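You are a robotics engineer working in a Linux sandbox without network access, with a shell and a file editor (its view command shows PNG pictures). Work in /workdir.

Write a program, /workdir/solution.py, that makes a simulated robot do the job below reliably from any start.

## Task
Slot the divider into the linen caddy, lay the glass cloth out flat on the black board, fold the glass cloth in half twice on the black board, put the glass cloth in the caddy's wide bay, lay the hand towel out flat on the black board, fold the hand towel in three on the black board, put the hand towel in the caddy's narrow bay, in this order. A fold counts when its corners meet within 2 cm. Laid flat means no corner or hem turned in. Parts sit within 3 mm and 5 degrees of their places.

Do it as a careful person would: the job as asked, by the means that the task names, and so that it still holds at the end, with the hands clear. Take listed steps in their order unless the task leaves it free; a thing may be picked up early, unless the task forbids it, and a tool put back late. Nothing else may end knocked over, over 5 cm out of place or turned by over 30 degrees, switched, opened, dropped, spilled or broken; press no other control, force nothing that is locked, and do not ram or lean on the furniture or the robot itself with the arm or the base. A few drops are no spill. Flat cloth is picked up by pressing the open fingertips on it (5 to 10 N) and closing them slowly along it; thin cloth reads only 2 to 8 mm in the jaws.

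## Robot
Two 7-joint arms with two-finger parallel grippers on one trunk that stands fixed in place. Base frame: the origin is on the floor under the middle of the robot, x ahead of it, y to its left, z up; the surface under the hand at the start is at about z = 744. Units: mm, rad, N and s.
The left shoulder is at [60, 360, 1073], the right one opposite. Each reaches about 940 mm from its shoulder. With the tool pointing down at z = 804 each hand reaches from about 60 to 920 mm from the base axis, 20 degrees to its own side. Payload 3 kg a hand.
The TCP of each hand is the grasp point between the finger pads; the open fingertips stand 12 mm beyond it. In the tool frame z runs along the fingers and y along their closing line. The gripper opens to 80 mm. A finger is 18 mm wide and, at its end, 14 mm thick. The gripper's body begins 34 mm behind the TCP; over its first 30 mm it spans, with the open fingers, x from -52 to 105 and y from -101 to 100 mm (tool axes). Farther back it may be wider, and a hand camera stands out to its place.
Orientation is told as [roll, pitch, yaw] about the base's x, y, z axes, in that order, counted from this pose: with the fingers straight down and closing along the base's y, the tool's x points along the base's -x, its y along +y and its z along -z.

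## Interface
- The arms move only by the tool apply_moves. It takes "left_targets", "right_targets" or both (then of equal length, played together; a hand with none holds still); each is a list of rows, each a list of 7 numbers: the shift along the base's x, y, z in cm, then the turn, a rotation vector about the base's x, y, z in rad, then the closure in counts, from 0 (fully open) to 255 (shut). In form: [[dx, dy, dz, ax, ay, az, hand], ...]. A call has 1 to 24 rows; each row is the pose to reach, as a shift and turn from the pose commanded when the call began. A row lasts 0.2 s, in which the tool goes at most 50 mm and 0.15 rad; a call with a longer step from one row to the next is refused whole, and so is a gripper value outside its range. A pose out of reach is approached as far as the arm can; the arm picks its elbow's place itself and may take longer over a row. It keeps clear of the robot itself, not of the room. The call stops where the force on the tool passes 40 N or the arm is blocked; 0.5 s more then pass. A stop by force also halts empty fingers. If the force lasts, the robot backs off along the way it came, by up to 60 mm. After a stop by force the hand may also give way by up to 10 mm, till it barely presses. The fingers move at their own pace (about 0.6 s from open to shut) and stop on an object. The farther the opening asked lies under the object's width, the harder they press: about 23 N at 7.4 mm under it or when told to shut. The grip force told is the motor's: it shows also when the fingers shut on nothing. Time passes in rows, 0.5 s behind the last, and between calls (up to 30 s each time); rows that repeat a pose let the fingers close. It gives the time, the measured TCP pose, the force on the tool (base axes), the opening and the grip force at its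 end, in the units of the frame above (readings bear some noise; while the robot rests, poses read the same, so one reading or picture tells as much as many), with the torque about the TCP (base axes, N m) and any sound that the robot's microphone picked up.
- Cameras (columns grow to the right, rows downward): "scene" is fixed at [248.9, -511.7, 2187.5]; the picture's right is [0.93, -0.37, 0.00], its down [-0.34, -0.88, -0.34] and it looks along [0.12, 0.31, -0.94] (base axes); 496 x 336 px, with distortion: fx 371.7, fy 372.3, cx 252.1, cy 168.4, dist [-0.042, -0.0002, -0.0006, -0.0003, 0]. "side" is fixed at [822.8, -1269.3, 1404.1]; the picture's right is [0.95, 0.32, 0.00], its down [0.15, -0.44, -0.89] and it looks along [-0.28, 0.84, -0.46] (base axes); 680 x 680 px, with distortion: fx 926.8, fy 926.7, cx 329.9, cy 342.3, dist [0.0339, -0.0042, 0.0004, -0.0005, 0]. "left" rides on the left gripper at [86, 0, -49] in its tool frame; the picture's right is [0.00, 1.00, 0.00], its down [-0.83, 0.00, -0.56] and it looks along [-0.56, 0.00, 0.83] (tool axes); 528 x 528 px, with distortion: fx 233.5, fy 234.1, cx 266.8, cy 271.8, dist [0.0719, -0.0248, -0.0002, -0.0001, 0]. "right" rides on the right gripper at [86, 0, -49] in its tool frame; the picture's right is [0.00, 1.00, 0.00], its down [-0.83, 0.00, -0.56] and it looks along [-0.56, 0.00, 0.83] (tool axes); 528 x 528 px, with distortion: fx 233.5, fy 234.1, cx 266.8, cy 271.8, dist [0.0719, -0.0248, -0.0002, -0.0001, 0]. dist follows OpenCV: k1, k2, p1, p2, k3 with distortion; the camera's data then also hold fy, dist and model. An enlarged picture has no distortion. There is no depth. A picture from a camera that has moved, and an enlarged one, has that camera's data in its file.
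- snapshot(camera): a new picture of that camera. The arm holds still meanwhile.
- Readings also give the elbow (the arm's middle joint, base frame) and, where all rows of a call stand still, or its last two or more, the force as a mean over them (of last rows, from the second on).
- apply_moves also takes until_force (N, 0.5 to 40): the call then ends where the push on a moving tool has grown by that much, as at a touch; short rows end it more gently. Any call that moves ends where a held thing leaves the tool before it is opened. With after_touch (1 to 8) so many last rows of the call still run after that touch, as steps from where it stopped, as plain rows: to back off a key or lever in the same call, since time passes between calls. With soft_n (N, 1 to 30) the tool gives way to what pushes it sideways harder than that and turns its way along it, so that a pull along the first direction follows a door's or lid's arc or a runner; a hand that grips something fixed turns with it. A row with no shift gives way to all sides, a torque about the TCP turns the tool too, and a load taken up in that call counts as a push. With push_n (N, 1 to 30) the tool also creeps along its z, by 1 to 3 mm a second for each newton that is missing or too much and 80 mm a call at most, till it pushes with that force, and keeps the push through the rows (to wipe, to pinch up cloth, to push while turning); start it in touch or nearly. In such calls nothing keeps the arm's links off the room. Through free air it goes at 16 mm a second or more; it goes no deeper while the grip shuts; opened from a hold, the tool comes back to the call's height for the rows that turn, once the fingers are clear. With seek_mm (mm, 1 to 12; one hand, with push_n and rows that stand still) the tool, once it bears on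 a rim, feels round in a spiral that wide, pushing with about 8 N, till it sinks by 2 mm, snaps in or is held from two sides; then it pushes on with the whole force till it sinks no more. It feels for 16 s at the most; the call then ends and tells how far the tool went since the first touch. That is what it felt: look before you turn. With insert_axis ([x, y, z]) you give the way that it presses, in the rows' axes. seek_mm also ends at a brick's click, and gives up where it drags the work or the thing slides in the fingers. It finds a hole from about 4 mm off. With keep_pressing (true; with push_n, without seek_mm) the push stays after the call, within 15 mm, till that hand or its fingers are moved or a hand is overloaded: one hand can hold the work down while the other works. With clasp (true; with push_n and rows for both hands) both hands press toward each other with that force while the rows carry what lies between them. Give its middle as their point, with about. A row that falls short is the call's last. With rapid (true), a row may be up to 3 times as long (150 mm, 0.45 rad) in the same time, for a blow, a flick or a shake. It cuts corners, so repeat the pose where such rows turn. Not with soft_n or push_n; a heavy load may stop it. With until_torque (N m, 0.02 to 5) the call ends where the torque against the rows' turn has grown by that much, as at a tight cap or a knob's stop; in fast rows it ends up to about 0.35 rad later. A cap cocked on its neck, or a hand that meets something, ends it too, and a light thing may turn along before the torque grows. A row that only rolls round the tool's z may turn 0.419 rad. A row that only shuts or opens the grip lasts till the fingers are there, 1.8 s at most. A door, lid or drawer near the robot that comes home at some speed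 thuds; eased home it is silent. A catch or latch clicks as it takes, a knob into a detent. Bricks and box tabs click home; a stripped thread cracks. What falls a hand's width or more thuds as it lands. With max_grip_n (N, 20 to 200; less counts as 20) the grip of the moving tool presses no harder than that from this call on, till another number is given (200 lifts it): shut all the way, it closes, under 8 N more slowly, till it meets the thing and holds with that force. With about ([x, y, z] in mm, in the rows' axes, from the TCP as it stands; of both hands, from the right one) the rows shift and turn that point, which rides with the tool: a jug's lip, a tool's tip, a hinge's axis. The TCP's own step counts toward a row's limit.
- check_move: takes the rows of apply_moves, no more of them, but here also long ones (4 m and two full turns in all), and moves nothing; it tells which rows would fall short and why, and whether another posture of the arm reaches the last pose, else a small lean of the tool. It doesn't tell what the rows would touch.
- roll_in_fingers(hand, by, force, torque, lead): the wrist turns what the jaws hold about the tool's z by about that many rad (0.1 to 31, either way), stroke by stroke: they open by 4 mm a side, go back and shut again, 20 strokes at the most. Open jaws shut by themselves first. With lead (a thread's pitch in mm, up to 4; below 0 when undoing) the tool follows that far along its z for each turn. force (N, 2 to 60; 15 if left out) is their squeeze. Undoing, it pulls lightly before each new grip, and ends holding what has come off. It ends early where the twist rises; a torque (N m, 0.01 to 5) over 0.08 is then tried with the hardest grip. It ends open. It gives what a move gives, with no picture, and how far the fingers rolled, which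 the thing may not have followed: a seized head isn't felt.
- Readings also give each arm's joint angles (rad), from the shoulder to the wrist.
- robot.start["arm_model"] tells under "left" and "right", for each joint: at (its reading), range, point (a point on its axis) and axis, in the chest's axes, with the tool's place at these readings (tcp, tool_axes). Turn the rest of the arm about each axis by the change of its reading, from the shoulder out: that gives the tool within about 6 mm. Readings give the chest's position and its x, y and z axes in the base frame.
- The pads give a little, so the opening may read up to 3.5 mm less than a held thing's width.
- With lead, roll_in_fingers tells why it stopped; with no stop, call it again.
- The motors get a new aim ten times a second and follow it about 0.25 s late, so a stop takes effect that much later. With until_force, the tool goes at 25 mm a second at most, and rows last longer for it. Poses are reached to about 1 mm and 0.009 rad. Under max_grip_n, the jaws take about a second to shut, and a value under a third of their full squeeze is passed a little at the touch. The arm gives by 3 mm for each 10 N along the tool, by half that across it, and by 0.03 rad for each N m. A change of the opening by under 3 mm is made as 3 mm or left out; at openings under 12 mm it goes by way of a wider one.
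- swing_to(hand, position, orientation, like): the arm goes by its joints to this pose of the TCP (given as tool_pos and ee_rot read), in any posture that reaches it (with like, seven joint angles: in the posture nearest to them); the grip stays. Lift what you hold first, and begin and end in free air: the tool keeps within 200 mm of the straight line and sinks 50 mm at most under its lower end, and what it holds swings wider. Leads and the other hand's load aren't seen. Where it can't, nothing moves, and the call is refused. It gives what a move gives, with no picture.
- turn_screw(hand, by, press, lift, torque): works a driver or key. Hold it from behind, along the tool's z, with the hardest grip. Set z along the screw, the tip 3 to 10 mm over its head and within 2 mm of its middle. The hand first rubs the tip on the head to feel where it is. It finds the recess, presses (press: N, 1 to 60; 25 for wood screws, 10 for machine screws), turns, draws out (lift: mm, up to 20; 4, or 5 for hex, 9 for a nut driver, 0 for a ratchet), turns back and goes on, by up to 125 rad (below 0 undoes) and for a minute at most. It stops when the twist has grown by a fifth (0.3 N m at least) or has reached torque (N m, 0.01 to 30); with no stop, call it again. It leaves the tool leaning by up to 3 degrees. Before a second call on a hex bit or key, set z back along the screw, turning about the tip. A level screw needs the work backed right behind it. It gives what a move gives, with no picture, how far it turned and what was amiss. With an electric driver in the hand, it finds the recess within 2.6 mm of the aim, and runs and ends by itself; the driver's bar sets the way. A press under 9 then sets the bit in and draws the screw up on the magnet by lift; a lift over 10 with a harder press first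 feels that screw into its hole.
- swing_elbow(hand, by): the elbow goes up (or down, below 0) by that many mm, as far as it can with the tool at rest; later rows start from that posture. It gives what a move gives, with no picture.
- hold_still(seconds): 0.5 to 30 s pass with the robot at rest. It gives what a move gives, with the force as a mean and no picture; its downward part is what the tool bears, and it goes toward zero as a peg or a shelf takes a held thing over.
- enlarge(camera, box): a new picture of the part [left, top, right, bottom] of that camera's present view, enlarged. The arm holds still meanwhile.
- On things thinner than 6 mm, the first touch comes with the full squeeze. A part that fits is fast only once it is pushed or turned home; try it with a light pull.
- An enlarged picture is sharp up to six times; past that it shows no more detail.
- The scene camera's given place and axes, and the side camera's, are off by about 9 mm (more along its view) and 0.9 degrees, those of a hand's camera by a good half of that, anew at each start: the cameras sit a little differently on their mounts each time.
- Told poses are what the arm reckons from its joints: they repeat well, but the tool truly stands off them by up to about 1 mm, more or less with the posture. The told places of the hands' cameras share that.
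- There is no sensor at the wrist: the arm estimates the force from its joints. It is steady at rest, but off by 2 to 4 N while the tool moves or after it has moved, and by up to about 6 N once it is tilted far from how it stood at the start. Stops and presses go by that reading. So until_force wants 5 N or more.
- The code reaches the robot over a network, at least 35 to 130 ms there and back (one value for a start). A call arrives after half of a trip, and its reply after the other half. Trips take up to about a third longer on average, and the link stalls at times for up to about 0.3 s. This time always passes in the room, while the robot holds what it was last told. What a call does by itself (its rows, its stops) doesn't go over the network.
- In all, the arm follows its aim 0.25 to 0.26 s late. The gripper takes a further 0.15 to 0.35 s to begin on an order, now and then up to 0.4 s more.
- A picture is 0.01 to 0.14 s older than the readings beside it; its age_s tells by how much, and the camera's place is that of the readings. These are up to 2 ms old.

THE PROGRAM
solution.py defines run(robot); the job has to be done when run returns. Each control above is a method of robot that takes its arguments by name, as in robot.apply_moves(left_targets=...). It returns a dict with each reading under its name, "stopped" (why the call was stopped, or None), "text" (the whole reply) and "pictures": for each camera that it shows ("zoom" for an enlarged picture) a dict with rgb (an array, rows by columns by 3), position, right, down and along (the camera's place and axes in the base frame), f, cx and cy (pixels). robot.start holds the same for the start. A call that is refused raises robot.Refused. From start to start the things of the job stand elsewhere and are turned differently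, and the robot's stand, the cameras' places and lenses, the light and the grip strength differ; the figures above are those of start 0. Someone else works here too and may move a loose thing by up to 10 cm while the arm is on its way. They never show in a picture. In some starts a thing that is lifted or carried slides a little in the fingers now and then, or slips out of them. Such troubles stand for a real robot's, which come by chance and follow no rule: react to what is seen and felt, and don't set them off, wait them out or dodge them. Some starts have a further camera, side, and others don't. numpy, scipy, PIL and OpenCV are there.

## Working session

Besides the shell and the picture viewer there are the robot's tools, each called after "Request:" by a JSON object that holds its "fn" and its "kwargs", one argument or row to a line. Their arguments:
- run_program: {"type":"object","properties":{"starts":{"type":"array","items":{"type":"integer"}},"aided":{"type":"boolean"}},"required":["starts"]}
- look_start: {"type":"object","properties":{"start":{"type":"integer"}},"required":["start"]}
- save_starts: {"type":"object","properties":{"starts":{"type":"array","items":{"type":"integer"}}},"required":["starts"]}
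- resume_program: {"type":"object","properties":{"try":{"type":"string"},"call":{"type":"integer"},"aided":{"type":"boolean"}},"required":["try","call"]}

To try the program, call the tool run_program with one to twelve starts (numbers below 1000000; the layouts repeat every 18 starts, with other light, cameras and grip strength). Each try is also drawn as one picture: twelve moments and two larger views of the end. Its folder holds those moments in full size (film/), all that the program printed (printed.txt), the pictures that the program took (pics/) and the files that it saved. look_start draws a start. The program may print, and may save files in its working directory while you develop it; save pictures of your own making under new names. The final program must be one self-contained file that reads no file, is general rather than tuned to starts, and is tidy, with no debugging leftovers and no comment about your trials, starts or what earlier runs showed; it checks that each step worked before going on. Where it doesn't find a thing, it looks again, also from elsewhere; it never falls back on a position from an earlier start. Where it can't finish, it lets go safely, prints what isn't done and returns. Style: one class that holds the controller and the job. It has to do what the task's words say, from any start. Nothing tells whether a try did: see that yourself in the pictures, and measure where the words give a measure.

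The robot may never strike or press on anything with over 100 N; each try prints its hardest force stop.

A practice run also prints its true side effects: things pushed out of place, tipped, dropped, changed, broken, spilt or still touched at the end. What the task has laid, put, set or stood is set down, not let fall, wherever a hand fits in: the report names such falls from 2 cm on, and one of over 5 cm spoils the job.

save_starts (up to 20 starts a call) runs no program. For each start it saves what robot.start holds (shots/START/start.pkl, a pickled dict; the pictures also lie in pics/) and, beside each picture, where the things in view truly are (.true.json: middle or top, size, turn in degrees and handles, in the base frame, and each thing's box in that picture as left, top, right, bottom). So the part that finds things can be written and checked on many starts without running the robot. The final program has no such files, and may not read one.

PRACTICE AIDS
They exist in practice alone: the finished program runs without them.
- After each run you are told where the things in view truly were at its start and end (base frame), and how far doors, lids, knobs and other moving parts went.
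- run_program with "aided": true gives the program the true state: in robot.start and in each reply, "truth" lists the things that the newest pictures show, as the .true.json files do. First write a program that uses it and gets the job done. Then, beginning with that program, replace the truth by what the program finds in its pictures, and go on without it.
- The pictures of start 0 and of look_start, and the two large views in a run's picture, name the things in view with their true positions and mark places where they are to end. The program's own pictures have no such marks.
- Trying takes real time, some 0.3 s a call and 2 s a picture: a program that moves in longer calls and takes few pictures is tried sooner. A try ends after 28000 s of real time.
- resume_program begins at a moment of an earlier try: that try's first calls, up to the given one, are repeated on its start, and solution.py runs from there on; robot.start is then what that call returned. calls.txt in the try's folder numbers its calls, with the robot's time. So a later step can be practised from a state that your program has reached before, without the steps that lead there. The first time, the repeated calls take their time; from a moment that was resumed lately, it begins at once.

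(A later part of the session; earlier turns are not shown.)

Request:
{"fn": "run_program", "kwargs": {
  "starts": [36,37,39,40,41,42,44,46,47,50,51,52],
  "aided": true
}}

```text
start 36: the program ran to its end; ended at 224 s after 126 calls; force stops 2, the hardest at 40 N; side effects: linen glass cloth is still touched; picture: runs/082_start36/film.png
truly, at the start (base frame, mm): divider middle [645.0, -396.0, 766.0], turned 7.0 degrees; glass cloth middle [469.0, 423.0, 774.0], its own corners [[475.0, 414.0, 741.0], [467.0, 313.0, 750.0], [530.0, 410.0, 741.0], [394.0, 489.0, 741.0]], 13% lying open; black board top [525.0, 28.0, 744.0], turned -90.0 degrees; caddy's wide bay top [430.0, -486.0, 746.0], turned -90.0 degrees; hand towel middle [700.0, 366.0, 762.0], its own corners [[729.0, 361.0, 743.0], [747.0, 269.0, 770.0], [781.0, 346.0, 762.0], [716.0, 499.0, 747.0]], 31% lying open; caddy's narrow bay top [430.0, -301.0, 746.0], turned -90.0 degrees; linen caddy middle [430.0, -405.0, 767.0], turned -90.0 degrees
truly, at the end (base frame, mm): divider middle [645.0, -396.0, 766.0], turned 7.0 degrees; glass cloth middle [453.0, 218.0, 754.0], its own corners [[394.0, -27.0, 745.0], [555.0, 104.0, 750.0], [442.0, 468.0, 757.0], [539.0, 243.0, 745.0]], 40% lying open; black board top [525.0, 28.0, 744.0], turned -90.0 degrees; caddy's wide bay top [430.0, -486.0, 746.0], turned -90.0 degrees; hand towel middle [700.0, 366.0, 762.0], its own corners [[729.0, 361.0, 743.0], [747.0, 269.0, 770.0], [781.0, 346.0, 762.0], [716.0, 499.0, 747.0]], 31% lying open; caddy's narrow bay top [430.0, -301.0, 746.0], turned -90.0 degrees; linen caddy middle [430.0, -405.0, 767.0], turned -90.0 degrees

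start 37: the program ran to its end; ended at 217 s after 119 calls; force stops 0; side effects: none; picture: runs/082_start37/film.png
truly, at the start (base frame, mm): divider middle [819.0, -449.0, 766.0], turned -4.0 degrees; glass cloth middle [584.0, 359.0, 769.0], its own corners [[599.0, 344.0, 741.0], [591.0, 248.0, 748.0], [627.0, 354.0, 741.0], [517.0, 497.0, 741.0]], 17% lying open; black board top [675.0, -22.0, 744.0], turned -90.0 degrees; caddy's wide bay top [580.0, -536.0, 746.0], turned -90.0 degrees; hand towel middle [802.0, 304.0, 761.0], its own corners [[829.0, 296.0, 743.0], [851.0, 204.0, 771.0], [877.0, 267.0, 758.0], [822.0, 449.0, 749.0]], 32% lying open; caddy's narrow bay top [580.0, -351.0, 746.0], turned -90.0 degrees; linen caddy middle [580.0, -455.0, 767.0], turned -90.0 degrees
truly, at the end (base frame, mm): divider middle [819.0, -449.0, 766.0], turned -4.0 degrees; glass cloth middle [572.0, 174.0, 751.0], its own corners [[495.0, 235.0, 741.0], [554.0, 421.0, 741.0], [584.0, 68.0, 745.0], [643.0, -57.0, 754.0]], 52% lying open; black board top [675.0, -22.0, 744.0], turned -90.0 degrees; caddy's wide bay top [580.0, -536.0, 746.0], turned -90.0 degrees; hand towel middle [802.0, 304.0, 761.0], its own corners [[829.0, 296.0, 743.0], [851.0, 204.0, 771.0], [877.0, 267.0, 758.0], [822.0, 449.0, 749.0]], 32% lying open; caddy's narrow bay top [580.0, -351.0, 746.0], turned -90.0 degrees; linen caddy middle [580.0, -455.0, 767.0], turned -90.0 degrees

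start 39: the program ran to its end; ended at 224 s after 120 calls; force stops 1, the hardest at 40 N; side effects: none; picture: runs/082_start39/film.png
truly, at the start (base frame, mm): divider middle [766.0, -662.0, 766.0], turned 17.0 degrees; glass cloth middle [536.0, 72.0, 767.0], its own corners [[537.0, 55.0, 741.0], [525.0, -35.0, 741.0], [593.0, 70.0, 741.0], [522.0, 232.0, 741.0]], 22% lying open; black board top [625.0, -272.0, 744.0], turned -90.0 degrees; caddy's wide bay top [530.0, -786.0, 746.0], turned -90.0 degrees; hand towel middle [787.0, 94.0, 760.0], its own corners [[818.0, 95.0, 743.0], [868.0, 21.0, 772.0], [872.0, 62.0, 761.0], [744.0, 236.0, 749.0]], 31% lying open; caddy's narrow bay top [530.0, -601.0, 746.0], turned -90.0 degrees
truly, at the end (base frame, mm): divider middle [766.0, -662.0, 766.0], turned 17.0 degrees; glass cloth middle [697.0, -252.0, 750.0], its own corners [[657.0, -205.0, 746.0], [772.0, -386.0, 764.0], [655.0, -118.0, 756.0], [551.0, -61.0, 745.0]], 54% lying open; black board top [625.0, -272.0, 744.0], turned -90.0 degrees; caddy's wide bay top [530.0, -786.0, 746.0], turned -90.0 degrees; hand towel middle [787.0, 94.0, 760.0], its own corners [[818.0, 95.0, 743.0], [868.0, 21.0, 772.0], [872.0, 62.0, 761.0], [744.0, 236.0, 749.0]], 31% lying open; caddy's narrow bay top [530.0, -601.0, 746.0], turned -90.0 degrees

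start 40: the program ran to its end; ended at 22 s after 16 calls; force stops 0; side effects: none; picture: runs/082_start40/film.png
truly, at the start (base frame, mm): divider middle [677.0, -632.0, 766.0], turned -24.0 degrees; glass cloth middle [413.0, 121.0, 767.0], its own corners [[418.0, 93.0, 745.0], [396.0, 17.0, 745.0], [463.0, 130.0, 741.0], [436.0, 281.0, 741.0]], 20% lying open; black board top [525.0, -222.0, 744.0], turned -90.0 degrees; caddy's wide bay top [430.0, -736.0, 746.0], turned -90.0 degrees; hand towel middle [635.0, 142.0, 761.0], its own corners [[659.0, 127.0, 743.0], [646.0, 34.0, 772.0], [691.0, 70.0, 756.0], [705.0, 257.0, 749.0]], 30% lying open; caddy's narrow bay top [430.0, -551.0, 746.0], turned -90.0 degrees; linen caddy middle [430.0, -655.0, 767.0], turned -90.0 degrees
truly, at the end (base frame, mm): divider middle [677.0, -632.0, 766.0], turned -24.0 degrees; glass cloth middle [413.0, 121.0, 767.0], its own corners [[418.0, 93.0, 745.0], [396.0, 17.0, 745.0], [463.0, 130.0, 741.0], [436.0, 281.0, 741.0]], 20% lying open; black board top [525.0, -222.0, 744.0], turned -90.0 degrees; caddy's wide bay top [430.0, -736.0, 746.0], turned -90.0 degrees; hand towel middle [635.0, 142.0, 761.0], its own corners [[659.0, 127.0, 743.0], [646.0, 34.0, 772.0], [691.0, 70.0, 756.0], [705.0, 257.0, 749.0]], 30% lying open; caddy's narrow bay top [430.0, -551.0, 746.0], turned -90.0 degrees; linen caddy middle [430.0, -655.0, 767.0], turned -90.0 degrees

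start 41: the program ran to its end; ended at 21 s after 16 calls; force stops 0; side effects: none; picture: runs/082_start41/film.png
truly, at the start (base frame, mm): divider middle [681.0, -437.0, 766.0], turned 3.0 degrees; glass cloth middle [505.0, 351.0, 768.0], its own corners [[517.0, 324.0, 745.0], [472.0, 247.0, 745.0], [569.0, 341.0, 741.0], [565.0, 497.0, 743.0]], 15% lying open; black board top [575.0, -22.0, 744.0], turned -90.0 degrees; caddy's wide bay top [480.0, -536.0, 746.0], turned -90.0 degrees; hand towel middle [737.0, 348.0, 757.0], its own corners [[763.0, 327.0, 743.0], [731.0, 230.0, 763.0], [806.0, 263.0, 750.0], [816.0, 477.0, 748.0]], 37% lying open; caddy's narrow bay top [480.0, -351.0, 746.0], turned -90.0 degrees; linen caddy middle [480.0, -455.0, 767.0], turned -90.0 degrees
truly, at the end (base frame, mm): divider middle [681.0, -437.0, 766.0], turned 3.0 degrees; glass cloth middle [505.0, 351.0, 768.0], its own corners [[517.0, 324.0, 745.0], [472.0, 247.0, 745.0], [569.0, 341.0, 741.0], [565.0, 497.0, 743.0]], 15% lying open; black board top [575.0, -22.0, 744.0], turned -90.0 degrees; caddy's wide bay top [480.0, -536.0, 746.0], turned -90.0 degrees; hand towel middle [737.0, 348.0, 757.0], its own corners [[763.0, 327.0, 743.0], [731.0, 230.0, 763.0], [806.0, 263.0, 750.0], [816.0, 477.0, 748.0]], 37% lying open; caddy's narrow bay top [480.0, -351.0, 746.0], turned -90.0 degrees; linen caddy middle [480.0, -455.0, 767.0], turned -90.0 degrees

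start 42: the program ran to its end; ended at 235 s after 123 calls; force stops 0; side effects: linen glass cloth is still touched; picture: runs/082_start42/film.png
truly, at the start (base frame, mm): divider middle [829.0, -372.0, 766.0], turned 25.0 degrees; glass cloth middle [477.0, 387.0, 768.0], its own corners [[490.0, 366.0, 741.0], [478.0, 276.0, 747.0], [532.0, 379.0, 741.0], [437.0, 478.0, 778.0]], 15% lying open; black board top [625.0, 28.0, 744.0], turned -90.0 degrees; caddy's wide bay top [530.0, -486.0, 746.0], turned -90.0 degrees; hand towel middle [790.0, 422.0, 760.0], its own corners [[817.0, 403.0, 743.0], [775.0, 311.0, 765.0], [831.0, 356.0, 760.0], [867.0, 541.0, 749.0]], 31% lying open; caddy's narrow bay top [530.0, -301.0, 746.0], turned -90.0 degrees
truly, at the end (base frame, mm): divider middle [829.0, -372.0, 766.0], turned 25.0 degrees; glass cloth middle [516.0, 232.0, 754.0], its own corners [[501.0, 238.0, 760.0], [529.0, 466.0, 779.0], [567.0, 185.0, 753.0], [523.0, 65.0, 745.0]], 45% lying open; black board top [625.0, 28.0, 744.0], turned -90.0 degrees; caddy's wide bay top [530.0, -486.0, 746.0], turned -90.0 degrees; hand towel middle [790.0, 422.0, 760.0], its own corners [[817.0, 403.0, 743.0], [775.0, 311.0, 765.0], [831.0, 356.0, 760.0], [867.0, 541.0, 749.0]], 31% lying open; caddy's narrow bay top [530.0, -301.0, 746.0], turned -90.0 degrees; linen caddy middle [530.0, -405.0, 767.0], turned -90.0 degrees

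start 44: the program ran to its end; ended at 235 s after 123 calls; force stops 4, the hardest at 40 N; side effects: linen glass cloth is still touched; picture: runs/082_start44/film.png
truly, at the start (base frame, mm): divider middle [725.0, -734.0, 766.0], turned -3.0 degrees; glass cloth middle [487.0, 71.0, 767.0], its own corners [[503.0, 39.0, 741.0], [466.0, -34.0, 741.0], [548.0, 44.0, 741.0], [466.0, 146.0, 741.0]], 13% lying open; black board top [575.0, -322.0, 744.0], turned -90.0 degrees; caddy's wide bay top [480.0, -836.0, 746.0], turned -90.0 degrees; hand towel middle [747.0, 57.0, 762.0], its own corners [[773.0, 48.0, 743.0], [792.0, -41.0, 771.0], [820.0, 15.0, 763.0], [746.0, 189.0, 745.0]], 27% lying open; caddy's narrow bay top [480.0, -651.0, 746.0], turned -90.0 degrees; linen caddy middle [480.0, -755.0, 767.0], turned -90.0 degrees
truly, at the end (base frame, mm): divider middle [725.0, -734.0, 766.0], turned -3.0 degrees; glass cloth middle [638.0, -265.0, 771.0], its own corners [[808.0, -462.0, 745.0], [660.0, -231.0, 769.0], [583.0, -89.0, 843.0], [560.0, -193.0, 808.0]], 31% lying open; black board top [575.0, -322.0, 744.0], turned -90.0 degrees; caddy's wide bay top [480.0, -836.0, 746.0], turned -90.0 degrees; hand towel middle [747.0, 57.0, 762.0], its own corners [[773.0, 48.0, 743.0], [792.0, -41.0, 771.0], [820.0, 15.0, 763.0], [746.0, 189.0, 745.0]], 27% lying open; caddy's narrow bay top [480.0, -651.0, 746.0], turned -90.0 degrees

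start 46: the program ran to its end; ended at 21 s after 16 calls; force stops 0; side effects: none; picture: runs/082_start46/film.png
truly, at the start (base frame, mm): divider middle [689.0, -471.0, 766.0], turned 0.0 degrees; glass cloth middle [434.0, 329.0, 771.0], its own corners [[458.0, 302.0, 741.0], [445.0, 220.0, 763.0], [493.0, 317.0, 741.0], [393.0, 435.0, 741.0]], 13% lying open; black board top [525.0, -72.0, 744.0], turned -90.0 degrees; caddy's wide bay top [430.0, -586.0, 746.0], turned -90.0 degrees; hand towel middle [696.0, 296.0, 757.0], its own corners [[728.0, 293.0, 743.0], [760.0, 194.0, 759.0], [804.0, 276.0, 756.0], [662.0, 448.0, 748.0]], 36% lying open; caddy's narrow bay top [430.0, -401.0, 746.0], turned -90.0 degrees; linen caddy middle [430.0, -505.0, 767.0], turned -90.0 degrees
truly, at the end (base frame, mm): divider middle [689.0, -471.0, 766.0], turned 0.0 degrees; glass cloth middle [434.0, 329.0, 771.0], its own corners [[458.0, 302.0, 741.0], [445.0, 220.0, 763.0], [493.0, 317.0, 741.0], [393.0, 435.0, 741.0]], 13% lying open; black board top [525.0, -72.0, 744.0], turned -90.0 degrees; caddy's wide bay top [430.0, -586.0, 746.0], turned -90.0 degrees; hand towel middle [696.0, 296.0, 757.0], its own corners [[728.0, 293.0, 743.0], [760.0, 194.0, 759.0], [804.0, 276.0, 756.0], [662.0, 448.0, 748.0]], 36% lying open; caddy's narrow bay top [430.0, -401.0, 746.0], turned -90.0 degrees; linen caddy middle [430.0, -505.0, 767.0], turned -90.0 degrees

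start 47: the program ran to its end; ended at 242 s after 126 calls; force stops 0; side effects: none; picture: runs/082_start47/film.png
truly, at the start (base frame, mm): divider middle [748.0, -722.0, 766.0], turned 17.0 degrees; glass cloth middle [508.0, 113.0, 769.0], its own corners [[512.0, 101.0, 741.0], [471.0, 9.0, 741.0], [546.0, 84.0, 741.0], [510.0, 274.0, 741.0]], 17% lying open; black board top [625.0, -272.0, 744.0], turned -90.0 degrees; caddy's wide bay top [530.0, -786.0, 746.0], turned -90.0 degrees; hand towel middle [790.0, 129.0, 760.0], its own corners [[820.0, 116.0, 743.0], [784.0, 12.0, 748.0], [844.0, 64.0, 765.0], [846.0, 263.0, 749.0]], 33% lying open; caddy's narrow bay top [530.0, -601.0, 746.0], turned -90.0 degrees; linen caddy middle [530.0, -705.0, 767.0], turned -90.0 degrees
truly, at the end (base frame, mm): divider middle [748.0, -722.0, 766.0], turned 17.0 degrees; glass cloth middle [451.0, -51.0, 748.0], its own corners [[518.0, -309.0, 748.0], [493.0, -69.0, 747.0], [475.0, 215.0, 745.0], [450.0, 29.0, 741.0]], 45% lying open; black board top [625.0, -272.0, 744.0], turned -90.0 degrees; caddy's wide bay top [530.0, -786.0, 746.0], turned -90.0 degrees; hand towel middle [790.0, 129.0, 760.0], its own corners [[820.0, 116.0, 743.0], [784.0, 12.0, 748.0], [844.0, 64.0, 765.0], [846.0, 263.0, 749.0]], 33% lying open; caddy's narrow bay top [530.0, -601.0, 746.0], turned -90.0 degrees

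start 50: the program ran to its end; ended at 241 s after 131 calls; force stops 6, the hardest at 40 N; side effects: linen glass cloth is still touched; picture: runs/082_start50/film.png
truly, at the start (base frame, mm): divider middle [633.0, -755.0, 766.0], turned -12.0 degrees; glass cloth middle [349.0, 2.0, 770.0], its own corners [[364.0, -18.0, 741.0], [325.0, -104.0, 746.0], [396.0, -36.0, 748.0], [324.0, 135.0, 741.0]], 14% lying open; black board top [525.0, -372.0, 744.0], turned -90.0 degrees; caddy's wide bay top [430.0, -886.0, 746.0], turned -90.0 degrees; hand towel middle [681.0, 52.0, 761.0], its own corners [[706.0, 40.0, 743.0], [715.0, -52.0, 774.0], [757.0, 6.0, 755.0], [732.0, 156.0, 743.0]], 29% lying open; caddy's narrow bay top [430.0, -701.0, 746.0], turned -90.0 degrees; linen caddy middle [430.0, -805.0, 767.0], turned -90.0 degrees
truly, at the end (base frame, mm): divider middle [633.0, -755.0, 766.0], turned -12.0 degrees; glass cloth middle [391.0, -28.0, 752.0], its own corners [[235.0, -54.0, 742.0], [345.0, 175.0, 778.0], [354.0, -85.0, 741.0], [424.0, -263.0, 759.0]], 50% lying open; black board top [525.0, -372.0, 744.0], turned -90.0 degrees; caddy's wide bay top [430.0, -886.0, 746.0], turned -90.0 degrees; hand towel middle [681.0, 52.0, 761.0], its own corners [[706.0, 40.0, 743.0], [715.0, -52.0, 774.0], [757.0, 6.0, 755.0], [732.0, 156.0, 743.0]], 29% lying open; caddy's narrow bay top [430.0, -701.0, 746.0], turned -90.0 degrees

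start 51: the program ran to its end; ended at 238 s after 129 calls; force stops 2, the hardest at 40 N; side effects: linen glass cloth is still touched; picture: runs/082_start51/film.png
truly, at the start (base frame, mm): divider middle [805.0, -633.0, 766.0], turned -20.0 degrees; glass cloth middle [531.0, 175.0, 768.0], its own corners [[546.0, 149.0, 741.0], [544.0, 69.0, 761.0], [598.0, 175.0, 741.0], [450.0, 274.0, 741.0]], 14% lying open; black board top [625.0, -222.0, 744.0], turned -90.0 degrees; caddy's wide bay top [530.0, -736.0, 746.0], turned -90.0 degrees; hand towel middle [808.0, 131.0, 761.0], its own corners [[830.0, 114.0, 743.0], [801.0, 19.0, 768.0], [858.0, 46.0, 752.0], [887.0, 229.0, 749.0]], 30% lying open; caddy's narrow bay top [530.0, -551.0, 746.0], turned -90.0 degrees
truly, at the end (base frame, mm): divider middle [805.0, -633.0, 766.0], turned -20.0 degrees; glass cloth middle [643.0, -141.0, 753.0], its own corners [[817.0, -341.0, 760.0], [705.0, -155.0, 745.0], [483.0, -3.0, 770.0], [597.0, -20.0, 759.0]], 38% lying open; black board top [625.0, -222.0, 744.0], turned -90.0 degrees; caddy's wide bay top [530.0, -736.0, 746.0], turned -90.0 degrees; hand towel middle [808.0, 131.0, 761.0], its own corners [[830.0, 114.0, 743.0], [801.0, 19.0, 768.0], [858.0, 46.0, 752.0], [887.0, 229.0, 749.0]], 30% lying open; caddy's narrow bay top [530.0, -551.0, 746.0], turned -90.0 degrees; linen caddy middle [530.0, -655.0, 767.0], turned -90.0 degrees

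start 52: the program ran to its end; ended at 217 s after 121 calls; force stops 3, the hardest at 40 N; side effects: none; picture: runs/082_start52/film.png
truly, at the start (base frame, mm): divider middle [708.0, -669.0, 766.0], turned -3.0 degrees; glass cloth middle [409.0, 72.0, 764.0], its own corners [[424.0, 48.0, 741.0], [439.0, -32.0, 768.0], [468.0, 49.0, 741.0], [388.0, 166.0, 741.0]], 14% lying open; black board top [525.0, -272.0, 744.0], turned -90.0 degrees; caddy's wide bay top [430.0, -786.0, 746.0], turned -90.0 degrees; hand towel middle [669.0, 137.0, 760.0], its own corners [[690.0, 123.0, 743.0], [689.0, 28.0, 772.0], [748.0, 72.0, 748.0], [715.0, 274.0, 749.0]], 32% lying open; caddy's narrow bay top [430.0, -601.0, 746.0], turned -90.0 degrees; linen caddy middle [430.0, -705.0, 767.0], turned -90.0 degrees
truly, at the end (base frame, mm): divider middle [708.0, -669.0, 766.0], turned -3.0 degrees; glass cloth middle [580.0, -274.0, 755.0], its own corners [[757.0, -446.0, 754.0], [547.0, -313.0, 745.0], [443.0, -60.0, 755.0], [551.0, -175.0, 745.0]], 30% lying open; black board top [525.0, -272.0, 744.0], turned -90.0 degrees; caddy's wide bay top [430.0, -786.0, 746.0], turned -90.0 degrees; hand towel middle [669.0, 137.0, 760.0], its own corners [[690.0, 123.0, 743.0], [689.0, 28.0, 772.0], [748.0, 72.0, 748.0], [715.0, 274.0, 749.0]], 32% lying open; caddy's narrow bay top [430.0, -601.0, 746.0], turned -90.0 degrees; linen caddy middle [430.0, -705.0, 767.0], turned -90.0 degrees
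```

```bash
cd /workdir; grep -h EXC -A8 runs/082*/log.txt | grep -E "Error" | sort | uniq -c; grep REL runs/082*/log.txt | sed -E 's/.*start([0-9]+).*\[([0-9]+) .*REL bite (.*)/\3  \1@\2/' | sort -k1,1n -k5,5 -k3,3n
```

```text
      3 ValueError: 9 is not in list
26 push 7.5 7.6 fast w 1.7 2:1/12 2:1/69  47@121
26 push 7.5 8.4 fast w 2.3 2:1/3 2:1/62  37@62
26 push 18.0 1.0 fast w 0.0 3:3/0 0:5/0  36@76
26 push 18.0 18.1 fast w 2.0 9:2/1 2:2/52  50@65
26 push 7.5 6.7 slow w 0.0 36:7/0 25:1/0 9:1/2 14:1/0 8:0/1 0:-4/2  37@30
26 push 7.5 7.0 slow w 1.9 36:10/3 24:1/2 19:3/3 14:5/12 2:1/13 2:1/70  42@41
26 push 7.5 8.2 slow w 1.7 37:9/0 22:1/0 18:1/0 14:-0/0 2:2/0 2:10/48  47@98
26 push 18.0 15.5 slow w 1.7 35:8/2 24:2/2 19:2/7 14:2/12 6:4/12 2:1/68  50@42
26 push 18.0 18.3 slow w 2.5 36:14/0 24:3/0 18:-5/0 14:-10/0 6:-11/0 2:-17/50  36@55
33 push 7.5 7.9 fast w 2.2 2:1/0 2:1/58  39@46
33 push 7.5 10.8 slow w 2.4 43:8/1 31:1/1 25:-0/1 19:-0/1 14:-0/1 2:1/1 2:0/59  39@31
39 push 7.5 7.1 fast w 2.6 3:0/11 3:1/70  47@47
39 push 7.5 7.4 fast w 2.8 3:2/0 3:2/57  37@93
39 push 18.0 -1.1 fast w 0.0 48:10/0 0:-15/0  36@103
39 push 18.0 17.7 fast w 2.3 2:0/0 2:1/54  50@97
39 push 7.5 6.0 slow w 2.6 49:9/0 37:-0/0 30:-0/0 27:-0/0 21:-0/0 16:0/0 11:0/0 3:1/0 3:0/58  47@33
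39 push 7.5 7.8 slow w 3.0 49:13/0 37:4/0 31:4/0 27:1/3 21:-0/2 16:-0/0 12:1/0 4:0/0 3:1/57  37@81
39 push 18.0 17.0 slow w 0.0 49:8/0 35:1/0 32:1/0 26:-0/0 21:-3/0 15:-16/0 12:-16/0 4:-19/0 0:-33/0  36@93
39 push 18.0 18.8 slow w 2.3 49:12/0 37:2/0 32:3/0 26:2/3 21:1/3 17:1/0 12:0/0 2:1/1 2:1/56  50@84
52 push 7.5 7.8 fast w 4.0 12:2/0 4:2/56  47@81
52 push 18.0 1.9 fast w 11.7 24:2/1 12:4/59  51@69
52 push 7.5 7.1 slow w 12.0 63:7/1 50:-0/1 44:-0/1 39:-0/1 34:-0/0 30:0/0 24:0/0 20:1/0 14:0/0 12:0/0 12:4/59  37@114
52 push 7.5 7.2 slow w 10.2 63:8/0 50:2/1 44:3/1 39:3/0 34:2/0 29:3/0 24:3/0 20:2/0 14:3/0 10:2/0 10:3/58  47@69
52 push 18.0 1.7 slow w 2.6 62:9/0 50:1/2 44:1/5 39:1/2 35:1/0 30:2/1 20:1/0 20:1/1 16:2/3 3:0/7 3:1/67  50@118
52 push 18.0 16.0 slow w 12.7 62:13/0 50:2/0 43:1/0 40:1/0 33:0/0 29:1/0 24:2/0 19:1/0 13:0/1 13:-0/0 13:1/59  51@35
52 push 18.0 18.6 slow w 2.4 62:11/0 50:2/0 43:2/0 38:2/0 34:1/0 29:1/0 24:1/0 19:1/0 15:6/0 2:-0/0 2:0/55  52@59
```

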